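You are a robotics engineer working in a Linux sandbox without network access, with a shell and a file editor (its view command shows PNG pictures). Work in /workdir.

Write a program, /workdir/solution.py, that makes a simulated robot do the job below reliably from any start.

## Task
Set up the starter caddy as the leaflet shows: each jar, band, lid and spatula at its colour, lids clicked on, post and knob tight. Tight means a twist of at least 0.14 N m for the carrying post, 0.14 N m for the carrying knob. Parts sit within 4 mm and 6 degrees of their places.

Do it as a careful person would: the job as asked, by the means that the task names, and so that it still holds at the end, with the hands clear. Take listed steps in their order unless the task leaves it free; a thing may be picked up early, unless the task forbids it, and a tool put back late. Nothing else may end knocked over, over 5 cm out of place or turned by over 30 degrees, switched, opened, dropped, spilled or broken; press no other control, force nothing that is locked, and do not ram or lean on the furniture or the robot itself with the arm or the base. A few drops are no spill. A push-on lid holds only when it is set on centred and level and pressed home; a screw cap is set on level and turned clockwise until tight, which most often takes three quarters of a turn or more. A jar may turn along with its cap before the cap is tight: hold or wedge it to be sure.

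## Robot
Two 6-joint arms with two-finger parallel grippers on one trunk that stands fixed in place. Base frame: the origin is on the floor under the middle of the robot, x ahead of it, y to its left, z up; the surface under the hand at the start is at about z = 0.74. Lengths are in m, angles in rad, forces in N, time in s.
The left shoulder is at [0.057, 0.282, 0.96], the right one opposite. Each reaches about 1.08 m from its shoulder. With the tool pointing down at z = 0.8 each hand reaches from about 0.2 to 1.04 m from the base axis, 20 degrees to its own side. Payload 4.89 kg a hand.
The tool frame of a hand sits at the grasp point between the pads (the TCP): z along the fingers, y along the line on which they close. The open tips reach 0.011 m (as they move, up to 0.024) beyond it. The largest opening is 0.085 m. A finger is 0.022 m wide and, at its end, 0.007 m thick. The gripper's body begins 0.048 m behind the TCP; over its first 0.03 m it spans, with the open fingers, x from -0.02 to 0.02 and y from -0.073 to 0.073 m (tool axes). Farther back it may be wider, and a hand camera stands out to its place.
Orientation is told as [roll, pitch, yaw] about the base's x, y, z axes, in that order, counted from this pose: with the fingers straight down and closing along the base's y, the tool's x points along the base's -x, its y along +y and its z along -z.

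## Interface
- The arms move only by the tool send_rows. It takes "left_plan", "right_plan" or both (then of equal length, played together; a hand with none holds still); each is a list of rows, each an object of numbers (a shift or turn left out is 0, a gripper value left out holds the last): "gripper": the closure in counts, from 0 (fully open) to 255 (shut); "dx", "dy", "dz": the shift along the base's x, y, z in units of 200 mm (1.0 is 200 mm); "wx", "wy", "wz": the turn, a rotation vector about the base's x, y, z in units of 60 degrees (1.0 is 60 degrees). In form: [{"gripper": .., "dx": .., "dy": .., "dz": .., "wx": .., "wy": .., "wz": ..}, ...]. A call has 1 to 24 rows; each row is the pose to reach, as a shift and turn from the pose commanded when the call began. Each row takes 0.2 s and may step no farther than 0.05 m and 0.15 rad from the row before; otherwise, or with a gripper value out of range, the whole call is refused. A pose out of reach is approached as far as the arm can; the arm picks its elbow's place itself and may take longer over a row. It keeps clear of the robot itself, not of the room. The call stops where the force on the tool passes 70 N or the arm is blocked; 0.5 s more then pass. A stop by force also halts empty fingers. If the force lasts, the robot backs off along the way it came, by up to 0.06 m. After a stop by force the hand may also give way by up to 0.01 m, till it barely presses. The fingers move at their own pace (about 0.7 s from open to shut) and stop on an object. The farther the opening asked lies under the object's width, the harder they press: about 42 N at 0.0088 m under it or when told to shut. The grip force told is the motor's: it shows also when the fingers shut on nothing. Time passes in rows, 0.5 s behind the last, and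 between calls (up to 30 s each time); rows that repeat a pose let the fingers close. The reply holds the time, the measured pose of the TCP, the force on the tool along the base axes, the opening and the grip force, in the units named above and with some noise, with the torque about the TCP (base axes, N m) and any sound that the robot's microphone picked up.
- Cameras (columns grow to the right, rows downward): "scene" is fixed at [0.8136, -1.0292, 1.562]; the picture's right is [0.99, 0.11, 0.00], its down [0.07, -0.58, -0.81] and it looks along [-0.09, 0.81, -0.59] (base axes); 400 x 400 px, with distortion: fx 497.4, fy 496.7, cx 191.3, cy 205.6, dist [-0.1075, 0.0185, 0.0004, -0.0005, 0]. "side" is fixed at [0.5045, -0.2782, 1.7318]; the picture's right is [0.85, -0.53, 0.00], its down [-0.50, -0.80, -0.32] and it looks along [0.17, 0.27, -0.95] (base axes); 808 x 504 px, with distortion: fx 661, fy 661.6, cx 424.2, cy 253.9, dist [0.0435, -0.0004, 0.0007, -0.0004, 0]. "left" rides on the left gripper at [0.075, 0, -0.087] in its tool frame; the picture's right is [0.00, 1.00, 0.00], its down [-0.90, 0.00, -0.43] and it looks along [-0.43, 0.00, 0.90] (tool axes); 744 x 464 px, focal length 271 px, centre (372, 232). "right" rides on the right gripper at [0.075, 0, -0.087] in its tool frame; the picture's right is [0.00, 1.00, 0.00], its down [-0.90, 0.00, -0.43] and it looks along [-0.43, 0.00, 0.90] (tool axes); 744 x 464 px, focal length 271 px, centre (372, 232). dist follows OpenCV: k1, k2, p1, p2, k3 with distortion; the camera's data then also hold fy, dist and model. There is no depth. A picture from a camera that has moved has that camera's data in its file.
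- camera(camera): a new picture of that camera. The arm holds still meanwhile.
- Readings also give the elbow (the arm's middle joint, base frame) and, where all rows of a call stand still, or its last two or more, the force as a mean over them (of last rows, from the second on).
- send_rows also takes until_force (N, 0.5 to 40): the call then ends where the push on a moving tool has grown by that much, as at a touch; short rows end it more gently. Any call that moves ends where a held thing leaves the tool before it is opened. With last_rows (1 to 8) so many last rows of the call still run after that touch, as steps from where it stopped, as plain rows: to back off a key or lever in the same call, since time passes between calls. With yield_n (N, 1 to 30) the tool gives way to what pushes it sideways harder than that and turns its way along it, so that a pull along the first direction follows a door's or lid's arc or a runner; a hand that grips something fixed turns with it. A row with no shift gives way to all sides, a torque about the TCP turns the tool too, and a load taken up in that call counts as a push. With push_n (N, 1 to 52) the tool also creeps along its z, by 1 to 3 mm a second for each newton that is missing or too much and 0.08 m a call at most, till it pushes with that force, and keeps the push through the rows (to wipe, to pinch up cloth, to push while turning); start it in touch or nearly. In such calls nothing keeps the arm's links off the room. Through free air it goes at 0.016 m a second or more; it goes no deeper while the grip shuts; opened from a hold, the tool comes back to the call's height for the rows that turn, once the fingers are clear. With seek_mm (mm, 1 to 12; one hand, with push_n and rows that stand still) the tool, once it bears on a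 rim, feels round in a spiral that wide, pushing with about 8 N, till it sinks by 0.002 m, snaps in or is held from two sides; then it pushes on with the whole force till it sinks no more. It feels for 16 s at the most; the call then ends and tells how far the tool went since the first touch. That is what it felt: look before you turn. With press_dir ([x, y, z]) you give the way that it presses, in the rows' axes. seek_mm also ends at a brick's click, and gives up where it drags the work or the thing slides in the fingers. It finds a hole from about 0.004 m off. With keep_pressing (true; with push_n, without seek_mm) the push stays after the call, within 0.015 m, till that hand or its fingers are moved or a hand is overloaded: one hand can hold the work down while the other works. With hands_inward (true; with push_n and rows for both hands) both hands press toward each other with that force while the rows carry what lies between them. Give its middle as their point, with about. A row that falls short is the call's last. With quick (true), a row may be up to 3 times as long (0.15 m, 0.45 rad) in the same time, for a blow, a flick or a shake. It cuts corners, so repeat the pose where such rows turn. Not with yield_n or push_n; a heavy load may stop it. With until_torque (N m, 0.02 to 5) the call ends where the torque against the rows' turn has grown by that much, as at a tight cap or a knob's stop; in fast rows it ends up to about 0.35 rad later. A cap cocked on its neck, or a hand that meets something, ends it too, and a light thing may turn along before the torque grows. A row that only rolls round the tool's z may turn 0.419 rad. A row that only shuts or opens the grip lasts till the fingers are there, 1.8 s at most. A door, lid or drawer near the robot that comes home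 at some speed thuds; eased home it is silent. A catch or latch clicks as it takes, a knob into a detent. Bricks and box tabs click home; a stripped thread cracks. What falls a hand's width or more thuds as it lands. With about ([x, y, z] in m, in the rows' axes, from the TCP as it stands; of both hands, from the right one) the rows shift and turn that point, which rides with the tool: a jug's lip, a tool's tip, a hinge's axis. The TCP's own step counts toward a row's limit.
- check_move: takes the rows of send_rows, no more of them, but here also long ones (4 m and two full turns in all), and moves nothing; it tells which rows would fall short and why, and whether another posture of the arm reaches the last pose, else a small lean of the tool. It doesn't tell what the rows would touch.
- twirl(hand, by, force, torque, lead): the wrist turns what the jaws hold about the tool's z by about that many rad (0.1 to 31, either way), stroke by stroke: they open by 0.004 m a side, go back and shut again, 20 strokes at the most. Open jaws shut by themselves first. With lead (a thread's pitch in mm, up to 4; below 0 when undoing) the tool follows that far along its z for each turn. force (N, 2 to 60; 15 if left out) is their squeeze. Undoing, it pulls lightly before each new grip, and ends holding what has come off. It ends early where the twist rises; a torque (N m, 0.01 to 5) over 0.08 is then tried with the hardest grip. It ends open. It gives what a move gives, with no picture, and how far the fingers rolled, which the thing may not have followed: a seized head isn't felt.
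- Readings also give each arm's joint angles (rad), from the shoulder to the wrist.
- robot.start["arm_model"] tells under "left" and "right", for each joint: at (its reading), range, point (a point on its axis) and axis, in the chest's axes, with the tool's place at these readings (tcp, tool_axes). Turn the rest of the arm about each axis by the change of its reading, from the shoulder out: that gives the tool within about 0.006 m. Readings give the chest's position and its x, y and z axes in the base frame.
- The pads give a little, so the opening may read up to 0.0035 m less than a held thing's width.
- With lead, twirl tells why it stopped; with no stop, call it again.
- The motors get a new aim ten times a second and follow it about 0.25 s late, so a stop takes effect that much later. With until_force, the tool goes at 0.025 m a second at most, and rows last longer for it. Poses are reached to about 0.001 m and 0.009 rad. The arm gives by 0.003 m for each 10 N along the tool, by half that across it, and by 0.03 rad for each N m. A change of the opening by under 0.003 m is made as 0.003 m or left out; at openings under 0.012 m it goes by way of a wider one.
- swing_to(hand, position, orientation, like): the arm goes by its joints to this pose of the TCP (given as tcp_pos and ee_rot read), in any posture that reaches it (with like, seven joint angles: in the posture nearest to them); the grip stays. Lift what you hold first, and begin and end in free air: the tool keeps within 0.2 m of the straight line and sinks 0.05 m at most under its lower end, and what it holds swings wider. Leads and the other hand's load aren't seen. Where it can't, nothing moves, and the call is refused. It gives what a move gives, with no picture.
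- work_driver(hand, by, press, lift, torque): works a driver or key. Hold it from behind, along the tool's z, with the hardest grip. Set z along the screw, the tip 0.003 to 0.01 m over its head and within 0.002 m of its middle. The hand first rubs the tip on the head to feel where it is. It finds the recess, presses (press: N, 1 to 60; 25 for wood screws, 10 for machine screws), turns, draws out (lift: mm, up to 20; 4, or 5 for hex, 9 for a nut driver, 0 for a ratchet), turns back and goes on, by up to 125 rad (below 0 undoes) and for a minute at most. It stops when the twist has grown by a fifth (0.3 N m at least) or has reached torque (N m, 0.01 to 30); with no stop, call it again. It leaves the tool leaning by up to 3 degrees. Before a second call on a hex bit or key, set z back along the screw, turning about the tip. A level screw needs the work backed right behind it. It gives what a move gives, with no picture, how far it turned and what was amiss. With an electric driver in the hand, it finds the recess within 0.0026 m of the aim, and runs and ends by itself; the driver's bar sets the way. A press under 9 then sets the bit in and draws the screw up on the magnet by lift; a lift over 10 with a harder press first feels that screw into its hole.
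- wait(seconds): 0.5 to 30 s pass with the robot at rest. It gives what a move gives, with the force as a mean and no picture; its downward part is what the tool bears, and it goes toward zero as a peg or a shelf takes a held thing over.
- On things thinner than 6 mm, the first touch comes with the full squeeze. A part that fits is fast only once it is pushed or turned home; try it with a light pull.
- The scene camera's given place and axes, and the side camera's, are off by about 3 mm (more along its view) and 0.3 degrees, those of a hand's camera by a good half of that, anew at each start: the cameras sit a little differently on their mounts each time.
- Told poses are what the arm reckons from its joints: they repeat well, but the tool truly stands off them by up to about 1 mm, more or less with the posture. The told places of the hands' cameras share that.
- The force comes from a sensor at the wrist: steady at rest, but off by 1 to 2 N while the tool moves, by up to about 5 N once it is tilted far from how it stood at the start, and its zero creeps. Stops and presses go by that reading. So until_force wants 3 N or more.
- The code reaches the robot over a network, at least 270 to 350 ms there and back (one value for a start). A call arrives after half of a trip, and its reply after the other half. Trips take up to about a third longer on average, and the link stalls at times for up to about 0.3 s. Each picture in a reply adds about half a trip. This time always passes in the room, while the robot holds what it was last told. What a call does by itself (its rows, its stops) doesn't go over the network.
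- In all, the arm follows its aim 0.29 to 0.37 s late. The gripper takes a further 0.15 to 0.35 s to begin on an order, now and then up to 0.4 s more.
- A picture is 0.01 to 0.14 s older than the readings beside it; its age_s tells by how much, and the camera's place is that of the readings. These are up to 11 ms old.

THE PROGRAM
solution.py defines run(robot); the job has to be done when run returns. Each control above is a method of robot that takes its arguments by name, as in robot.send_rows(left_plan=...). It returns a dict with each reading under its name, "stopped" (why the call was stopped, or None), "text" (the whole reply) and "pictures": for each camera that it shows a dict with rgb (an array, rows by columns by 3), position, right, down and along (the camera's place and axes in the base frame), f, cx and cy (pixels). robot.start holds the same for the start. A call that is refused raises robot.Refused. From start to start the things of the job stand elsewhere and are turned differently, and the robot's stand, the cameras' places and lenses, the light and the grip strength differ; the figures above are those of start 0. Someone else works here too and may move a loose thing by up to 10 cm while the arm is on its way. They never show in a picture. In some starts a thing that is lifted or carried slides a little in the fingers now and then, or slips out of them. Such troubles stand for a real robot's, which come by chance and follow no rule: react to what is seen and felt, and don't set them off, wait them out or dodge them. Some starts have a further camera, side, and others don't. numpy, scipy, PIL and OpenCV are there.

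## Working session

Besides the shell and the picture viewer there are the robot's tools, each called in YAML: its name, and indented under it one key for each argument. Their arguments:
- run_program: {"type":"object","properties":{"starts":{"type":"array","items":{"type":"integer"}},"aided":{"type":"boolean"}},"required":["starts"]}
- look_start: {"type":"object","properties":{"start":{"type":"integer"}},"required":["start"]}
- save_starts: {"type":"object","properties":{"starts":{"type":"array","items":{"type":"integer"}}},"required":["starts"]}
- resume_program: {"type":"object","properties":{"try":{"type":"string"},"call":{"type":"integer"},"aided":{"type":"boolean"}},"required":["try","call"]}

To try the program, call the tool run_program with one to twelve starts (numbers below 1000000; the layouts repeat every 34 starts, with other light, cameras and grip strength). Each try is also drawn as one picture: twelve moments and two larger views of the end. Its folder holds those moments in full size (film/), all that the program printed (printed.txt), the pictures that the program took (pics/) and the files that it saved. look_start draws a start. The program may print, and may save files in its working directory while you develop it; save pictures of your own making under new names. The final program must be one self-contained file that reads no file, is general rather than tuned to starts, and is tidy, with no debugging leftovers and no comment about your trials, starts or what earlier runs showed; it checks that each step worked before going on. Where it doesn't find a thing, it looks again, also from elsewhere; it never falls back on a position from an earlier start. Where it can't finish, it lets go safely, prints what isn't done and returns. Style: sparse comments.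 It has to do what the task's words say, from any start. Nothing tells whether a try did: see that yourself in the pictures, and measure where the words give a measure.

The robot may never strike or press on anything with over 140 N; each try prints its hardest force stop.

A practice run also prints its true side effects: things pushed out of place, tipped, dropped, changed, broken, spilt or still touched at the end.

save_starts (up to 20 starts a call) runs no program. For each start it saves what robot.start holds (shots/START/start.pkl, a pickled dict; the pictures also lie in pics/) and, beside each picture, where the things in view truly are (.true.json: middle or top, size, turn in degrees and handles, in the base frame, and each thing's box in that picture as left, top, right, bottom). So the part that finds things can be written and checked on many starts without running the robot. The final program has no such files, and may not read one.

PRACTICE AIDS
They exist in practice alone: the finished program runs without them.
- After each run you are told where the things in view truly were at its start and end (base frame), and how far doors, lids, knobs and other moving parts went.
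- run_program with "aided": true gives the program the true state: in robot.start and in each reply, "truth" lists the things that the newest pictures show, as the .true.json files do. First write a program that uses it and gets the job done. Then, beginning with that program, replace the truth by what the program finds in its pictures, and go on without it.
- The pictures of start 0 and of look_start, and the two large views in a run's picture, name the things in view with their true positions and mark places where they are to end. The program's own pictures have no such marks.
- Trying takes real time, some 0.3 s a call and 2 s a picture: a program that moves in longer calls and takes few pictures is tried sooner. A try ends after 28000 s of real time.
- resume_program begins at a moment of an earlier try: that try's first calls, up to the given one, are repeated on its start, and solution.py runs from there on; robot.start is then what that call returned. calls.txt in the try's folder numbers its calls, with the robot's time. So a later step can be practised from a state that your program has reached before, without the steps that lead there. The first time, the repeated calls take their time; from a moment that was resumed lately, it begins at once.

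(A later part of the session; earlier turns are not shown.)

```bash
cd /workdir && cat src/70_job.py
```

```text
# ---------------------------------------------------------------- the job

SURVEY = {"left": ((0.48, 0.25, 0, 0), (0.70, 0.28, 0, 0), (0.76, 0.08, -15, 15)),
          "right": ((0.48, -0.12, 0, 0), (0.70, -0.25, 0, 0), (0.80, -0.12, 15, 15))}
ON_BASE = vec(0.004, 0.004, 0, 0, 0, 0.02)
TRIES = 7


def probing_pattern(step, stretch):
    """Offsets to try, nearest first; they reach farthest along x, the camera's line of sight."""
    cells = [vec(a + b % 2 / 2, b * 0.87, 0) * step for a in range(-6, 7) for b in range(-2, 3)]
    return [np.zeros(3)] + sorted(cells, key=lambda cell: math.hypot(cell[0] / stretch, cell[1]))[:25]


class Job:
    def __init__(self, robot):
        self.world = World()
        self.arms = [Arm(robot, name, self.world) for name in SURVEY]
        self.fast, self.reasons, self.plan = set(), {}, None

    def use(self, arm):
        for other in self.arms:
            if other is not arm and not other.resting:
                other.travel(other.rest)
        return arm

    # ---- looking

    def pictures_from(self, arm, poses):
        views = []
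        for pose in poses:
            with contextlib.suppress(Trouble):
                self.use(arm).travel(pose, FULL_OPENING)
                views.append(arm.picture())
                note('look', views[-1])  #DBG
        if len(views) < len(poses): dbg('  LOOKS SKIPPED', len(poses) - len(views))  #DBG
        return views

    def look_at(self, spot, count=3, back=0.2):
        return self.pictures_from(*plan_looks(self.arms, self.world, spot, count, back))

    def calibrate_cameras(self):
        base, views = self.world.base, []
        for arm in self.arms[::-1]:
            outward = heading(base.pose.p - arm.links.shoulder)
            own = self.pictures_from(arm, [Pose(base.pose.p + height * Z, pointing(outward + yaw * DEG))
                                           for yaw, height in ((-120, 0.24), (-40, 0.18), (40, 0.24), (120, 0.18))])
            if len(own) > 1:
                base.pose = calibrate(arm, base.outlines, base.pose, own)
            for v in own: note('calib', v)  #DBG
            dbg('calib', arm.name, mm(arm.mount), mm(base.pose.p))  #DBG
            views += own
        return views

    def survey(self):
        world, views = self.world, []
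        for nearer, aside in ((0, 0), (0.05, 0.06), (0.05, -0.06)):
            for arm in self.arms:
                views += self.pictures_from(arm, [Pose((x - nearer, y + aside, 1.1), pointing(yaw * DEG + 8 * aside, lean * DEG))
                                                  for x, y, yaw, lean in SURVEY[arm.name]])
            world.base.pose, score = find_base(world.base, views)
            world.scenery = find_leaflets(views)
            dbg('base', round(score, 2), 'leaflets', len(world.scenery))  #DBG
            if score > 0.25 and world.scenery:
                views += self.calibrate_cameras()
                world.find_rack(views)
                if world.rack.pose:
                    break
        else:
            raise Trouble("the base, the rack and the leaflet were not all found")
        world.find_parts(views)
        for part in world.parts:
            if not part.pose:
                pose, score = world.search(part, views, WORK_AREA)
                dbg('guess', part.name, round(score, 2), pose and mm(pose.p))  #DBG
                world.last_seen[part] = pose.apply(part.height / 2 * Z) if pose else world.rack.pose.p
                self.attempt(part, self.locate)
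        dump(world)  #DBG

    def locate(self, part):
        """Looks for a thing where it was last seen, then ever farther away."""
        world = self.world
        for spot in world.places_to_look(part):
            views = self.look_at(spot)
            if part is world.base:
                pose, score = find_base(part, views)
                if score > 0.25:
                    return world.set_base(fit(part.outlines, pose, views, ON_BASE)[0])
                continue
            pose, score = world.search(part, views, square(spot, 0.17))
            dbg('  locate', part.name, mm(spot), [v.index for v in views], round(score, 2), pose and mm(pose.p))  #DBG
            if score > LIKELY:
                middle = pose.apply(part.height / 2 * Z)
                views += self.look_at(middle, 2, 0.12)
                pose, score = world.search(part, views, square(middle, 0.08))
                dbg('  close', [v.index for v in views], round(score, 2), pose and mm(pose.p), pose and round(tilt_of(pose) / DEG), off(part, pose, views))  #DBG
                if score > SURE:
                    world.put(part, pose)
                    return world.check_loose(views, (part,))
        raise Hopeless(f"the {part.name} was not found")

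    def sight(self, plan):
        """Measures a part from where the hand waits. True if it is where the plan has it."""
        arm, part, world = plan.arm, plan.part, self.world
        expected, views = part.pose, [arm.picture()]
        note('sight', views[-1], part)  #DBG
        if part.kind in STICKS or not upright(expected):
            beside = arm.aim @ Pose([(0, y, z) for z in (0, -0.025) for y in (0.04, -0.04)])
            arm.travel(beside[np.minimum(arm.clearance(beside, arm.opening), 0.02).argmax()])
            views.append(arm.picture())
            note('sight2', views[-1], part)  #DBG
        nearby, _ = best_of(part.outlines, around(expected, 6 * MM, 1.5 * MM), views, 2 * MM)
        pose, quality = max((world.refine(part, start, views) for start in (expected, nearby)), key=lambda row: row[1])
        merit = world.merit(part, pose, views)
        dbg('  sight', views[0].index, round(merit, 2), round(quality, 2), mm(pose.p - expected.p), 'tilt', mm(pose.R[:2, 2]))  #DBG
        if merit > LIKELY:
            world.put(part, pose)
        elif part.kind in STICKS or not world.follow(part, views):
            raise Lost(part, "is not where it was")
        world.check_loose(views, (part,))
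        ends = np.outer((0, part.height), Z)
        return length(part.pose.apply(ends) - expected.apply(ends)).max() < 0.005

    def measure_hold(self, arm, view, doubt):
        part = arm.held
        pose, quality = fit_held(part, part.pose, view, doubt, self.world.hiding(part))
        dbg('  hold', view.index, round(quality, 2), mm((pose.p - part.pose.p) @ view.tool.R), round(length(turn_between(part.pose.R, pose.R)) / DEG, 1), off(part, pose, [view]))  #DBG
        arm.note_held(pose)

    def measure_base(self, views):
        world, base = self.world, self.world.base
        hidden = world.hiding(base)
        pose, quality = fit(base.outlines, base.pose, views, ON_BASE, hidden)
        if quality < 0.55:
            turned = best_of(base.outlines, around(base.pose, 9 * MM, 3 * MM, np.arange(-30, 31, 1.5) * DEG), views)[0]
            moved = find_base(base, views, square(base.pose.p, 0.13))[0]
            others = [fit(base.outlines, start, views, ON_BASE, hidden) for start in (turned, moved) if start]
            pose, quality = max([(pose, quality)] + others, key=lambda row: row[1])
        dbg('  base', round(quality, 2), mm(pose.p - base.pose.p)[:2], round(turn_between(base.pose.R, pose.R)[2] / DEG, 1))  #DBG
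        if quality < 0.4:
            raise Lost(base, "is not where it was")
        world.set_base(pose)

    def confirm(self, part, views):
        """Checks that the pictures show a part in its seat; several pictures also tell how it leans there."""
        world = self.world
        pose, quality = world.refine(part, part.pose, views, vec(0.001, 0.001, 0.001, 0.02, 0.02, 0.04 * (part.kind == "spatula")))
        merit = world.merit(part, pose, views, unseen=0.5)
        dbg('  confirm', part.name, views[0].index, round(merit, 2), round(quality, 2), mm(pose.p - part.pose.p), mm(pose.R[:2, 2]), 'mid', mm((world.goal(part).inverse() @ pose).apply(part.height / 2 * Z))[:2], round(heading(world.goal(part).R.T @ pose.R[:, 0]) / DEG) if part.kind == 'spatula' else '', off(part, pose, views))  #DBG
        if merit < 0.2:
            raise Lost(part, "is not in its seat")
        if len(views) > 2 and part.kind in STICKS and part not in self.fast:
            world.put(part, pose)
            if part not in world.seated:
                raise Trouble(f"the {part.name} stands askew")

    # ---- handling

    def close_in(self, plan):
        arm, target = plan.arm, plan.target
        arm.travel(plan.approach, plan.opening)
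        arm.feel(target.p - arm.aim.p, 6, 0.005)
        if length(arm.tool.p - target.p) > 0.004:
            arm.move(plan.approach)
            raise Lost(plan.part, "was not reached")
        arm.settle(np.zeros(3), target.p, (1, 1, 1))

    def take(self, plan):
        arm, part, hold, world = plan.arm, plan.part, plan.hold, self.world
        lift = world.lift_for(part)
        self.close_in(plan)
        arm.grip(max(0, hold.width - 0.01))
        dbg('  gripped', mm(arm.opening), arm.reply[arm.name + '_gripper_force'], mm(arm.tool.p - plan.target.p))  #DBG
        if not hold.width - 0.004 < arm.opening < hold.width + 0.002:
            arm.grip(plan.opening)
            arm.move(plan.approach)
            raise Lost(part, "was not between the fingers")
        # The closing fingers centre the part and square it to the pads.
        local, centre = arm.tool.inverse() @ part.pose, hold.height * Z
        axes = align(local.R @ plan.tool.R[:, 1], Y) @ local.R
        arm.in_hand = Pose(local.apply(centre) * (1, 0, 1) - axes @ centre, axes)
        arm.held, arm.held_width, plan.origin = part, arm.opening, (part.pose, max(0, lift - HOVER))
        world.seated.pop(part, None)
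        self.fast.discard(part)
        world.heard = ""
        arm.shift(lift * (part.pose.R[:, 2] if upright(part.pose) else Z), 2)
        view = arm.picture()
        note('lifted', view, part)  #DBG
        self.measure_hold(arm, view, 0.002)

    def leaving(self, plan):
        """The tool pose that best sets the held part down at the plan's goal."""
        arm, part, width = plan.arm, plan.part, plan.hold.width
        spins = ALL_ROUND if plan.halfway else spins_in_seat(part)
        if len(spins) > 2:
            spins = spins + heading(plan.goal.R.T @ part.pose.R[:, 0])
        poses = plan.goal @ Pose(np.zeros(3), spin(spins))
        tools = poses @ arm.in_hand.inverse()
        cost, roll = rate(arm, part, poses, tools, width, width + 0.01, plan.depth + HOVER)
        cost += 0.3 * np.abs(roll - arm.links.solve(arm.aim)[1])
        if not np.isfinite(cost.min()):
            raise Trouble(f"the {part.name} cannot be set down as it is held")
        return tools[cost.argmin()]

    def bring_over(self, plan):
        arm, part = plan.arm, plan.part
        slender = part.kind == "thermometer" and plan.depth > 0
        for looked in range(5):
            over = self.leaving(plan).shifted((plan.depth + HOVER + 0.016 * slender) * Z)
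            if looked and length(over.p - arm.aim.p) < 0.008 and length(turn_between(arm.aim.R, over.R)) < 2 * DEG:
                if length(turn_between(arm.tool.R, over.R)) > 0.012:
                    arm.move(over, pause=0)
                return
            arm.travel(over)
            view = arm.picture()
            note('over', view, plan.part)  #DBG
            self.measure_hold(arm, view, 0.0003)
            if not plan.halfway:
                self.measure_base([view])
                plan.goal = self.world.goal(part)
            if slender:
                hole = make_box(plan.goal.shifted(plan.depth * Z), (MM, MM), 0)
                before = part.pose  #DBG
                arm.note_held(swung_to_tip(part.pose, view.without([hole])))
                dbg('  swing', round(turn_between(before.R, part.pose.R) @ arm.tool.R[:, 1] / DEG, 1), off(part, part.pose, [view]))  #DBG
        raise Trouble(f"the {part.name} does not stay still in the fingers")

    def probe(self, plan, offset):
        """Lowers the held part toward its goal, a little to one side. True if it went down all the way."""
        arm, part, depth, place = plan.arm, plan.part, plan.depth, plan.goal.p + offset
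        arm.settle(arm.in_hand.p, place + (depth + 0.004) * Z, (1, 1, 1))
        entered = depth - (6 if part.kind in STICKS and depth > 0.012 else 1.5) * MM
        miss = part.pose.p - place  #DBG
        for force in (4, 7, 10):
            touched = arm.feel((place[2] - 0.014 - part.pose.p[2]) * Z, force, MM)
            height = part.pose.p[2] - place[2]
            dbg('  probe', mm(offset)[:2], mm(miss)[:2], force, touched, 'height', mm(height), 'of', mm(depth), mm(part.pose.p - place)[:2], arm.reply[arm.name + '_wrist_force'])  #DBG
            if not 1.5 * MM < height < entered:
                break
        if touched and height < (min(8 * MM, depth / 2) if depth > 0.004 else 0.012):
            return True
        arm.shift((0.004 + max(0, depth - height)) * Z, 0)
        if 2 * MM < height - depth < 8 * MM:
            # It hangs lower in the fingers than it seemed to.
            arm.note_held(part.pose.shifted((depth - height) * Z))
        return False

    def release(self, plan, pose):
        arm, part = plan.arm, plan.part
        arm.held = None
        self.world.put(part, pose)
        arm.grip(min(FULL_OPENING, plan.hold.width + 0.01))
        arm.move(backed(part, pose, arm.aim, plan.hold.width))

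    def prop(self, plan):
        """Leans the top-heavy thermometer on one wall of its hole; let go upright, it would topple farther, into a corner."""
        arm, part, lift = plan.arm, plan.part, 1.5 * MM * Z
        foot = vec(*plan.goal.p[:2], part.pose.p[2])
        axes = align(part.pose.R[:, 2], part.pose.apply(DIAL) - foot) @ part.pose.R
        arm.note_held(Pose(foot, axes))
        poses = Pose.stack([Pose(foot + lift - 0.9 * MM * way, align(axes[:, 2], Z + 0.08 * way) @ axes)
                            for way in np.outer((1, -1), plan.goal.R[:, 0])])
        pose = poses[arm.clearance(poses @ arm.in_hand.inverse(), plan.hold.width + 0.01, (part,)).argmax()]
        arm.shift(lift)
        arm.move(pose @ arm.in_hand.inverse(), pause=1)
        arm.settle(arm.in_hand.apply(DIAL), pose.apply(DIAL))
        arm.shift(-lift)
        dbg('  prop', mm(plan.goal.inverse().apply(part.pose.p)), mm(plan.goal.inverse().apply(part.pose.apply(DIAL))), arm.reply[arm.name + '_wrist_force'])  #DBG
        return Pose(vec(*pose.p[:2], plan.goal.p[2]), pose.R)

    def set_down(self, plan):
        arm, part = plan.arm, plan.part
        slender = part.kind == "thermometer"
        for offset in probing_pattern(1.4 * MM, 3.5) if slender else probing_pattern(0.9 * MM, 1.5):
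            self.bring_over(plan)
            if self.probe(plan, spin(heading(arm.tool.R[:, 0])) @ offset):
                if slender and not plan.halfway:
                    return self.release(plan, self.prop(plan))
                return self.release(plan, Pose(plan.goal.p, align(part.pose.R[:, 2], plan.goal.R[:, 2]) @ part.pose.R))
        raise Trouble(f"the {part.name} did not go in")

    def carry(self, part, aside=False):
        """Takes a part to its seat, or one step nearer to it, or out of the way."""
        world = self.world
        for _ in range(4):
            self.plan = plan = plan_to_carry(self.arms, world, part, aside)
            blocker = world.neighbour(part, 0.001 if plan else 0.04)
            if blocker and not aside:
                dbg(part.name, 'blocked by', blocker.name)  #DBG
                return self.carry(blocker, aside=True)
            if not plan:
                raise Hopeless(f"no hand can take the {part.name}")
            dbg(part.name, 't', round(max(a.reply['time'] for a in self.arms)), plan.arm.name, 'lean', round(plan.lean / DEG), 'w', mm(plan.hold.width), mm(plan.opening), 'cost', round(plan.cost, 1), 'HALFWAY' * plan.halfway)  #DBG
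            self.use(plan.arm).travel(plan.approach, plan.opening)
            if self.sight(plan):
                break
        else:
            raise Lost(part, "keeps moving")
        self.take(plan)
        self.set_down(plan)
        if plan.halfway:
            world.lose(part)
            self.locate(part)
        else:
            self.look_back(plan)

    def look_back(self, plan):
        view = plan.arm.picture()
        note('done', view, plan.part)  #DBG
        self.measure_base([view])
        self.confirm(plan.part, [view])

    # ---- making fast

    def stand_over(self, part, hold, gap, leans):
        self.plan = plan = cheapest(Ways(arm, part, hold, gap, leans).plan() for arm in self.arms)
        if not plan:
            raise Hopeless(f"no hand can get over the {part.name}")
        dbg(' fasten', part.name, 't', round(max(a.reply['time'] for a in self.arms)), plan.arm.name, 'lean', round(plan.lean / DEG), 'cost', round(plan.cost, 1))  #DBG
        self.use(plan.arm).travel(plan.approach, plan.opening)
        view = plan.arm.picture()
        note('stand', view, part)  #DBG
        self.measure_base([view])
        return plan

    def tighten(self, part):
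        """Spins the part most of the way on, then turns it slowly, so that the base stays put as it comes tight."""
        plan = self.stand_over(part, HOLDS[part.kind][0], 0.009, vec(0))
        arm, width = plan.arm, plan.hold.width
        self.close_in(plan)
        angle = THREAD_TURNS[part.kind] * 2 * math.pi - 1.6
        calls = math.ceil(angle / 25)
        tight = any(arm.twirl(angle / calls) for _ in range(calls))
        for _ in range(0 if tight else 3):
            back = arm.links.solve(arm.aim)[1] + 0.7
            arm.move(Pose(arm.aim.p, spin(back) @ arm.aim.R), back)
            arm.grip(width - 0.01)
            free = arm.send([Pose(arm.aim.p, spin(-0.05 * k) @ arm.aim.R) for k in range(1, 25)], until_torque=TIGHT)
            dbg('  slow', round(arm.links.solve(arm.aim)[1], 2), said(arm.reply))  #DBG
            arm.grip(width + 0.01)
            if not free:
                break
        tight = tight or arm.twirl(0.2) or arm.twirl(12)
        self.release(plan, Pose(self.world.goal(part).p - THREAD_TURNS[part.kind] * PITCH * Z, part.pose.R))
        if not tight:
            raise Trouble(f"the {part.name} did not come tight")
        return plan

    def press(self, lid):
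        plan = self.stand_over(lid, FINGERTIPS, 0.0, np.arange(0, 25, 7.5) * DEG)
        arm, world = plan.arm, self.world
        arm.move(plan.target.shifted(0.004 * Z))
        for force in (20, 40):
            if "snap" not in world.heard:
                arm.feel(-0.024 * Z, force, MM)
                dbg('  press', force, mm(arm.tool.p - plan.target.p), world.heard)  #DBG
        if "snap" not in world.heard:
            arm.send([arm.aim] * 10, push_n=52, press_dir=[0, 0, -1])
            dbg('  press', 52, mm(arm.tool.p - plan.target.p), world.heard)  #DBG
        arm.aim = arm.tool
        arm.move(plan.approach)
        if "snap" not in world.heard:
            del world.seated[lid]
            raise Trouble(f"the {lid.name} did not click")
        return plan

    # ---- the course of the work

    def finished(self, part):
        return part in self.world.seated and (part in self.fast or part.kind not in ("post", "knob", "lid"))

    def advance(self, part):
        if not part.pose:
            self.locate(part)
        elif part not in self.world.seated:
            self.carry(part)
        else:
            plan = self.press(part) if part.kind == "lid" else self.tighten(part)
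            self.fast.add(part)
            self.look_back(plan)

    def attempt(self, part, action):
        """Does one thing for a part and clears up if it goes wrong. False if trying again is of no use."""
        self.plan = None
        try:
            action(part)
        except Trouble as trouble:
            dbg('TROUBLE', trouble)  #DBG
            self.reasons[part] = str(trouble)
            self.recover(trouble)
            return not isinstance(trouble, Hopeless)
        return True

    def recover(self, trouble):
        world, plan = self.world, self.plan
        if plan and plan.part.pose and not plan.origin:
            plan.arm.failures.append(plan.target)
        if isinstance(trouble, Lost):
            world.lose(trouble.part)
        if plan and plan.arm.held:
            self.put_back(plan)
        if isinstance(trouble, Lost) and trouble.part is world.base:
            self.attempt(world.base, self.locate)

    def put_back(self, plan):
        arm, part = plan.arm, plan.part
        (plan.goal, plan.depth), plan.halfway = plan.origin, True
        try:
            self.set_down(plan)
        except Trouble as trouble:
            dbg('TROUBLE in put back', trouble)  #DBG
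            with contextlib.suppress(Trouble):
                if arm.held:
                    arm.feel((TABLE - arm.aim.p[2]) * Z)
                    self.release(plan, part.pose)
        arm.held = None
        self.world.lose(part)

    def install(self, part):
        for _ in range(TRIES):
            if self.finished(part) or not self.attempt(part, self.advance):
                return

    def inspect(self):
        """Looks the caddy over from all sides."""
        world = self.world
        views = self.look_at(world.base.pose.p + 0.09 * Z, 4, 0.17)
        self.attempt(world.base, lambda base: self.measure_base(views))
        covered = [world.needs.get(part) for part in world.seated]
        for part in [part for part in world.seated if part not in covered]:
            self.attempt(part, lambda part: self.confirm(part, views))

    def work(self):
        world = self.world
        self.survey()
        for _ in range(3):
            for step in world.steps:
                for part in step * 2:
                    if part not in world.needs or self.finished(world.needs[part]):
                        self.install(part)
            self.inspect()
            if all(map(self.finished, world.parts)):
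                break
        for part in world.parts:
            if not part.pose:
                self.attempt(part, self.locate)

    def withdraw(self):
        for arm in self.arms:
            with contextlib.suppress(Trouble):
                arm.travel(arm.rest, FULL_OPENING)


def run(robot):
    job = Job(robot)
    try:
        job.work()
    except Trouble as trouble:
        print(f"Stopped: {trouble}.")
    job.withdraw()
    undone = [part for part in job.world.parts if not job.finished(part)]
    for part in undone:
        print(f"Not done: the {part.name} ({job.reasons.get(part, 'its turn did not come')}).")
    if not undone:
        print("The caddy is set up.")
```

```bash
cd /workdir && cat src/50_arm.py src/60_grasp.py
```

```text
# ---------------------------------------------------------------- moving an arm

FULL_OPENING = 0.0852
TIGHT = 0.25
VIA_HEIGHTS = (0, 0.012, 0.035, 0.06, 0.09, 0.12, 0.16, 0.2, 0.26)


def between(start, goal, yaw, shares):
    """Poses from start to goal that turn by `yaw` about the vertical and swing no more than they must."""
    swing = turn_between(np.eye(3), align(goal.R[2], start.R[2]))
    return Pose(start.p + np.outer(shares, goal.p - start.p), spin(yaw * shares) @ start.R @ turn(np.outer(shares, swing)))


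def least_yaw(start, goal):
    return turn_between(start.R @ align(goal.R[2], start.R[2]), goal.R)[2]


def steps(start, goal, yaw, shift, angle):
    turning = abs(yaw) + math.acos(min(1, start.R[2] @ goal.R[2]))
    return max(1, math.ceil(length(goal.p - start.p) / shift), math.ceil(turning / angle))


class Arm:
    def __init__(self, robot, name, world):
        self.robot, self.name, self.world = robot, name, world
        self.links = Links(robot.start, name)
        self.rest = Pose((0.42, 0.44 * self.links.side, 1.1), DOWN)
        self.other_arm = np.vstack([self.rest.p + 0.05 * Z, self.links.solve(self.rest)[3][::2]]) * (1, -1, 1)
        self.mount, self.whites = np.zeros(6), []
        self.held = self.in_hand = None
        self.held_width, self.failures = FULL_OPENING, []
        self.read(robot.start)
        self.aim, self.from_camera = self.tool, camera_pose(robot.start["pictures"][name]).inverse() @ self.tool

    @property
    def resting(self):
        return length(self.aim.p - self.rest.p) < 0.01

    def read(self, reply):
        self.reply = reply
        self.tool = Pose(reply[f"{self.name}_tcp_pos"],
                         Rotation.from_euler("xyz", reply[f"{self.name}_ee_rot"]).as_matrix() @ DOWN)
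        self.opening = float(np.clip(reply[f"{self.name}_gripper_width"], 0, FULL_OPENING))
        self.world.heard += "".join(line for line in reply["text"].splitlines() if line.startswith("heard"))
        if self.held:
            self.held.pose = self.tool @ self.in_hand
            if "left the tool" in (reply["stopped"] or "") or self.opening < self.held_width - min(0.005, self.held_width / 2):
                part, self.held, self.aim = self.held, None, self.tool
                raise Lost(part, "slipped out of the fingers")

    def ask(self, control, **arguments):
        try:
            return control(**arguments)
        except self.robot.Refused as refusal:
            raise Trouble(f"the robot refused: {refusal}")

    def note_held(self, pose):
        """Takes note of where the held part is now."""
        self.held.pose, self.in_hand = pose, self.tool.inverse() @ pose

    def picture(self):
        picture = self.ask(self.robot.camera, camera=self.name)["pictures"][self.name]
        self.tool = camera_pose(picture) @ self.from_camera
        if self.held:
            self.held.pose = self.tool @ self.in_hand
        return View(picture, self)

    def twirl(self, angle):
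        """Screws on what is between the fingers. True if it has come tight."""
        self.read(self.ask(self.robot.twirl, hand=self.name, by=angle, force=20, torque=TIGHT, lead=PITCH / MM))
        self.aim = self.tool
        dbg('  twirl', round(self.reply['time']), mm(self.tool.p), said(self.reply))  #DBG
        return "rose to the torque" in (self.reply["stopped"] or "")

    def send(self, poses, opening=None, **options):
        """Plays rows through these poses. True if it ran to their end."""
        rows = []
        for pose in poses:
            values = [*(pose.p - self.aim.p) / 0.2, *turn_between(self.aim.R, pose.R) / (60 * DEG)]
            rows.append(dict(zip(("dx", "dy", "dz", "wx", "wy", "wz"), map(float, values))))
            if opening is not None:
                rows[-1]["gripper"] = int(np.clip(round(255 * (1 - opening / FULL_OPENING)), 0, 255))
        self.read(self.ask(self.robot.send_rows, **{f"{self.name}_plan": rows}, **options))
        miss, twist = self.tool.p - poses[-1].p, turn_between(poses[-1].R, self.tool.R)
        arrived = not self.reply["stopped"] and length(miss) < 0.004 and length(twist) < 0.04
        self.aim = Pose(poses[-1].p + 0.2 * miss, turn(0.2 * twist) @ poses[-1].R) if arrived else self.tool
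        return arrived

    def grip(self, opening):
        self.send([self.aim], opening)

    def move(self, goal, yaw=None, opening=None, pause=2, again=True):
        """Goes straight to a pose through free air and stays for `pause` rows."""
        yaw = least_yaw(self.aim, goal) if yaw is None else yaw
        count = steps(self.aim, goal, yaw, *((0.025, 0.11) if self.held else (0.04, 0.14)))
        shares = np.arange(1, count + 1) / count
        if count > 1:
            shares = np.concatenate([[0.4], np.arange(1, count), [count - 0.35, count]]) / count
        shares = np.concatenate([shares, np.ones(pause)])
        poses = between(self.aim, goal, yaw, shares)
        for rows in np.array_split(np.arange(len(shares)), math.ceil(len(shares) / 24)):
            if not self.send([poses[k] for k in rows], opening):
                if self.reply["stopped"] or not again:
                    raise Trouble(f"the {self.name} arm fell short: {self.reply['stopped'] or 'out of reach'}")
                left = yaw * (1 - shares[rows[-1]])
                return self.move(goal, left + wrap(least_yaw(self.aim, goal) - left), opening, pause, False)

    def shift(self, by, pause=1):
        self.move(self.aim.shifted(by), pause=pause)

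    def feel(self, by, force=4, step=0.002):
        """Moves by a shift till something is touched. True if it was."""
        count = math.ceil(length(by) / step)
        for rows in np.array_split(np.arange(1, count + 1), math.ceil(count / 24)):
            if not self.send([self.aim.shifted(by * (k - rows[0] + 1) / count) for k in rows], until_force=force):
                return True
        return False

    def settle(self, point, goal, axes=(1, 1, 0)):
        """Brings a point that rides with the tool onto the goal, as nearly as the joints' steps allow."""
        for enough in (0.3, 0.35, 0.4, 0.5, 0.6, 0.7):
            miss = (goal - self.tool.apply(point)) * axes
            if length(miss) < enough * MM:
                break
            self.shift(miss * (1 if length(miss) > 1.5 * MM else 0.75))

    def clearance(self, tools, opening, skip=(), load=None):
        """The least gap to the room at each tool pose; -1 where the arm cannot stand so."""
        spare, roll, bend, links = self.links.solve(tools)
        gap = np.full(len(spare), -1.0)
        able = (spare > 0.008) & (spare < 0.55) & (np.abs(roll) < 2.85) & (bend < 62 * DEG)
        able &= (tools.p[:, 0] > 0.25) & (self.links.side * tools.p[:, 1] > 0.08 - 0.7 * tools.p[:, 0])
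        if able.any():
            hand = hand_spheres(opening)
            hand[PADS:, 3] += 0.003
            hand = np.vstack([hand, np.zeros((0, 4)) if load is None else load])
            points = np.concatenate([tools[able].apply(hand[:, :3]), links[able]], 1)
            radii = np.concatenate([hand[:, 3], Links.RADII + 0.01])
            room = self.world.distance(points, skip, radii + 0.03)
            room = np.minimum(room, 4 * (points[..., 2] - TABLE - radii) + radii)
            room = np.minimum(room, length(points[..., None, :] - self.other_arm).min(-1) - 0.09)
            gap[able] = (room - radii).min(1)
        return gap

    def load(self):
        if self.held:
            spheres = self.held.spheres()
            return np.column_stack([self.in_hand.apply(spheres[:, :3]), spheres[:, 3]])

    def route(self, start, goal, opening, margin=0.018):
        """The shortest clear way, as legs of (pose, yaw), by way of a point near each end."""
        skip, load = (self.held,), self.load()
        _, rolls, _, _ = self.links.solve(Pose.stack([start, goal]))
        yaw = least_yaw(start, goal)
        wanted = wrap(heading(goal.p - self.links.shoulder) - heading(start.p - self.links.shoulder)) - (rolls[1] - rolls[0])
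        yaw += 2 * math.pi * round((wanted - yaw) / (2 * math.pi))
        ends = np.minimum(self.clearance(Pose.stack([start, goal]), opening, skip, load) - 0.003, 0.006)

        def blocked(first, last, turning):
            count = steps(first, last, turning, 0.012, 0.1)
            poses = between(first, last, turning, np.arange(1, count + 1) / count)
            needed = np.minimum(*(gap + 0.25 * length((poses.p - end.p)[:, :2]) for gap, end in zip(ends, (start, goal))))
            lack = np.clip(needed, -0.02, margin) - self.clearance(poses, opening, skip, load)
            return poses.p[lack.argmax()] if lack.max() > 0 else None

        aside = np.vstack([np.zeros(3), 0.045 * radial(math.pi * spaced(8)), 0.12 * radial(math.pi * spaced(12)),
                           0.22 * radial(math.pi * spaced(8))])
        offsets = np.array([side + up * Z for side in aside for up in VIA_HEIGHTS])
        vias = [end.shifted(offsets) for end in (start, goal)]
        vias = [via[(self.clearance(via, opening, skip, load) >= margin) | (length(offsets) == 0)] for via in vias]
        first, last = vias[0].p, vias[1].p
        cost = (length(first - start.p)[:, None] + length(first[:, None] - last) + length(last - goal.p)
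                + 0.4 * length((first - start.p)[:, None, :2]) + 0.4 * length((last - goal.p)[:, :2])
                + (2.0 if self.held else 0.3) * np.maximum(first[:, None, 2], last[:, 2]))
        leaves = functools.cache(lambda k: blocked(start, vias[0][k], 0) is None)
        arrives = functools.cache(lambda k: blocked(vias[1][k], goal, 0) is None)
        for _ in range(500):
            a, b = np.unravel_index(cost.argmin(), cost.shape)
            if not np.isfinite(cost[a, b]):
                break
            if not leaves(a):
                cost[a] = np.inf
            elif not arrives(b):
                cost[:, b] = np.inf
            elif (spot := blocked(vias[0][a], vias[1][b], yaw)) is None:
                return [(vias[0][a], 0), (vias[1][b], yaw), (goal, 0)]
            else:
                line, offset = last - first[:, None], spot - first[:, None]
                nearest = line * np.clip(dot(offset, line) / (dot(line, line) + 1e-9), 0, 1)[..., None]
                cost += 0.3 * ramp(length(nearest - offset), 0.02, 0)
                cost[a, b] = np.inf
        return None

    def travel(self, goal, opening=None):
        widest = max(self.opening, opening or 0)
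        legs = self.route(self.aim, goal, widest) or self.route(self.aim, goal, widest, 0.008)
        if not legs:
            raise Trouble(f"no clear way for the {self.name} arm")
        for pose, yaw in legs:
            if length(pose.p - self.aim.p) > 0.002 or abs(yaw) > 0.005 or length(turn_between(self.aim.R, pose.R)) > 0.012:
                self.move(pose, yaw + wrap(least_yaw(self.aim, pose) - yaw), opening, 2 * (length(pose.p - goal.p) < 0.002))
        if opening is not None and abs(self.opening - opening) > 0.002:
            self.grip(opening)


# ---------------------------------------------------------------- choosing a grasp

ALL_ROUND = np.arange(0, 360, 10) * DEG
STEEPEST = 55 * DEG


class Hold:
    """Where the pads go: the width and height there, how far the tips reach past it, and the way flat faces look."""

    def __init__(self, width, height, past, facing=None, cost=0.0):
        self.width, self.height, self.past, self.facing, self.cost = width, height, past, facing, cost


HOLDS = {"post": [Hold(0.022, 0.106, 0.016), Hold(0.022, 0.06, 0.008, cost=2)],
         "knob": [Hold(0.034, 0.012, 0.008)],
         "jar": [Hold(0.048, 0.064, 0.011), Hold(0.0525, 0.025, 0.008, cost=3)],
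         "band": [Hold(0.058, 0.007, 0.0045)],
         "lid": [Hold(0.055, 0.008, 0.005)],
         "spatula": [Hold(0.006, 0.117, 0.012, 0.0), Hold(0.021, 0.117, 0.012, math.pi / 2, 0.5), Hold(0.011, 0.06, 0.006, cost=4)],
         "pen": [Hold(0.014, 0.11, 0.014), Hold(0.013, 0.05, 0.006, cost=2)],
         "thermometer": [Hold(0.036, 0.105, 0.007), Hold(0.005, 0.078, 0.005, cost=2), Hold(0.005, 0.066, 0.005, cost=3)]}
FINGERTIPS = Hold(0.02, 0.02, 0.0)


def backed(part, pose, tools, width, share=1.0):
    """The tool poses drawn back along the fingers till these are clear of the part."""
    spheres = part.spheres()
    highest = ((tools.inverse() @ pose).apply(spheres[:, :3])[..., 2] - spheres[:, 3]).min(-1)
    return tools @ Pose(np.multiply.outer(-share * np.clip(tip_reach(width) - highest + 0.03, 0.045, 0.1), Z))


def rate(arm, part, pose, tools, width, opening, lift):
    """The cost of each tool pose for taking or leaving a part at a pose: coming, going and `lift` upward."""
    lean = math.pi - tilt_of(tools)
    gap = np.where(lean < STEEPEST, 1.0, -1.0)
    for checked, wide in ((tools, width), (tools, opening), (backed(part, pose, tools, width), opening),
                          (backed(part, pose, tools, width, 0.5), opening),
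                          (tools.shifted(lift * Z), width), (tools.shifted(lift / 2 * Z), width)):
        live = gap > 0.001
        if live.any():
            gap[live] = np.minimum(gap[live], arm.clearance(checked[live], wide, (part,)))
    spare, roll, bend, _ = arm.links.solve(tools.shifted(lift * Z))
    cost = (2.5 * ramp(gap, 0.011, 0.001) ** 2 + 0.6 * ramp(spare, 0.05, 0.008) + 0.05 * roll ** 2
            + 0.5 * ramp(bend, 35 * DEG, 62 * DEG) + 0.25 * (lean / (20 * DEG)) ** 2 + 0.15 * (lean > 2 * DEG))
    return np.where(gap > 0.001, cost, np.inf), roll


class Ways:
    """The ways in which one arm can take a part at one hold, as tool poses in the part's frame with their costs."""

    def __init__(self, arm, part, hold, gap, leans):
        self.arm, self.part, self.hold = arm, part, hold
        self.opening = min(FULL_OPENING, hold.width + 2 * gap)
        up = part.pose.R[2]
        spins = ALL_ROUND + heading(up) if hold.facing is None else vec(0, math.pi) + hold.facing
        spins, leans = (a.ravel() for a in np.meshgrid(spins, leans))
        axes = pointing(spins, leans)
        possible = (up @ axes[:, :, 2].T < -math.cos(STEEPEST)) & (np.abs(up @ axes[:, :, 1].T) < 0.75)
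        axes, leans = axes[possible], leans[possible]
        tools, rise, enough = self._above_floor(axes)
        hand = hand_spheres(hold.width)
        enough &= (part.distance((part.pose @ tools).apply(hand[:, :3])) - hand[:, 3]).min(1) > -0.002
        tools, leans, rise = tools[enough], leans[enough], rise[enough]
        targets = part.pose @ tools
        cost, rolls = rate(arm, part, part.pose, targets, hold.width, self.opening, arm.world.lift_for(part))
        for failed in arm.failures:
            cost += 3 * ramp(length((targets.R - failed.R).reshape(-1, 9)) + 20 * length(targets.p - failed.p), 1.3, 0.3)
        hides = (leans < -DEG) * (4.0 if part.kind == "thermometer" else 0.4)
        cost += hold.cost + hides + 100 * rise + 4 * (tools.R[:, :, 1] @ up) ** 2 + 0.5 * (gap < 0.008) + 0.15 * arm.resting
        order = np.argsort(cost)[:np.isfinite(cost).sum()]
        self.tools, self.leans, self.rolls, self.costs = tools[order], leans[order], rolls[order], cost[order]

    def _above_floor(self, axes):
        """Tool poses at the hold, raised where a pad's corner would meet the floor, and whether they still hold."""
        hold, pose = self.hold, self.part.pose
        centre, up = pose.apply(hold.height * Z), pose.R[2] @ axes
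        across = (hold.width / 2 + 0.004) * axes[:, :, 1] @ pose.R.T
        free = centre[2] - np.maximum(self.arm.world.floor(centre + across), self.arm.world.floor(centre - across))
        corner = -up[:, 2] * hold.past + np.abs(up[:, 0]) * 0.011
        steep = length(up[:, ::2])
        rise = np.maximum(0, corner + np.abs(up[:, 1]) * (self.opening / 2 + 0.007) + 0.002 - free) / steep
        shift = rise[:, None] * unit(up * (1, 0, 1)) - (tip_reach(hold.width) - hold.past) * Z
        return Pose(hold.height * Z, axes) @ Pose(shift), rise, corner / steep - rise > 0.003 - 0.18 * hold.width

    def plan(self, goal=None, depth=0.0, spins=ALL_ROUND):
        """The cheapest of them that also allows leaving the part at a goal, turned about its axis by one of `spins`."""
        if goal is None or not len(self.costs):
            return Plan(self, 0, self.costs[0]) if len(self.costs) else None
        rows = np.unique(self.leans, return_index=True)[1] if len(spins) > 2 else np.arange(len(self.costs))
        rows, spins = (a.ravel() for a in np.meshgrid(rows, spins))
        poses = goal @ Pose(np.zeros(3), spin(spins))
        cost, rolls = rate(self.arm, self.part, poses, poses @ self.tools[rows], self.hold.width, self.hold.width + 0.01, depth + HOVER)
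        cost += self.costs[rows] + 0.08 * np.abs(rolls - self.rolls[rows])
        return Plan(self, rows[cost.argmin()], cost.min(), goal, depth) if np.isfinite(cost.min()) else None


class Plan:
    """One way to take a part, and where to leave it."""

    def __init__(self, ways, row, cost, goal=None, depth=0.0):
        self.arm, self.part, self.hold, self.opening = ways.arm, ways.part, ways.hold, ways.opening
        self.tool, self.lean, self.cost, self.goal, self.depth = ways.tools[row], ways.leans[row], cost, goal, depth
        self.halfway, self.origin = False, None

    @property
    def target(self):
        return self.part.pose @ self.tool

    @property
    def approach(self):
        return backed(self.part, self.part.pose, self.target, self.hold.width)


def cheapest(plans):
    return min(filter(None, plans), key=lambda plan: plan.cost, default=None)


def ways_to_take(arms, part):
    holds = [hold for hold in HOLDS[part.kind] if hold.cost < 1 or not upright(part.pose)]
    leans = np.arange(-180, 180, 7.5 if upright(part.pose) else 3.75) * DEG
    return [Ways(arm, part, hold, gap, leans) for arm in arms for hold in holds for gap in (0.009, 0.005)]


def spins_in_seat(part):
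    return vec(0, math.pi) if part.kind == "spatula" else ALL_ROUND


def plan_to_seat(world, ways):
    return cheapest(way.plan(world.goal(way.part), world.seats[way.part].depth, spins_in_seat(way.part)) for way in ways)


def plan_to_carry(arms, world, part, aside=False):
    """The best way to bring a part to its seat, or else to a place where it can be taken better."""
    ways, now = ways_to_take(arms, part), part.pose
    best = None if aside else plan_to_seat(world, ways)
    if best and (best.cost < 6 or upright(now)):
        return best
    halfway = [cheapest(way.plan(pose, depth) for way in ways) for pose, depth in world.resting_places(part)]
    for plan in sorted(filter(None, halfway), key=lambda plan: plan.cost)[:16]:
        if best and plan.cost + 5.5 > best.cost:
            break
        part.pose = plan.goal
        then = plan_to_seat(world, ways_to_take(arms, part))
        part.pose = now
        if then or aside or plan.goal.R[2, 2] > now.R[2, 2] + 0.6:
            plan.halfway, plan.cost = True, plan.cost + 2 + (then.cost if then else 12)
            best = cheapest([best, plan])
    return best


def plan_looks(arms, world, spot, count, back):
    """An arm and its tool poses that show a spot well from different sides, from about `back` away."""
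    yaws, leans, backs = (a.ravel() for a in np.meshgrid(ALL_ROUND[::2], np.arange(-15, 46, 15) * DEG, back * vec(1, 1.3, 1.7)))
    tools = Pose(spot, pointing(yaws, leans)) @ Pose(np.outer(-backs, Z))
    eyes = (tools @ arms[0].from_camera.inverse()).p
    hidden = world.hiding()(spot + 0.03 * np.vstack([np.zeros(3), radial(math.pi * spaced(6))]), eyes[:, None])
    shown, options = (1.15 - hidden.mean(1)) * np.sqrt(back / backs) * (tools.p[:, 2] > TABLE + 0.11), []
    for arm in arms:
        roll = arm.links.solve(tools)[1]
        worth, total, rows = shown * (arm.clearance(tools, FULL_OPENING) > 0.02) * (1 - 0.04 * roll ** 2), 0, []
        while len(rows) < count and worth.max() > 0:
            rows.append(worth.argmax())
            total += worth.max()
            worth = worth * ramp(length(unit(eyes - spot) - unit(eyes[rows[-1]] - spot)), 0, 0.7)
        rows.sort(key=lambda row: roll[row] * (-1 if arm.links.solve(arm.aim)[1] > 0 else 1))
        options.append((total * (0.85 if arm.resting else 1), arm, [tools[row] for row in rows]))
    return max(options, key=lambda row: row[0])[1:]
```

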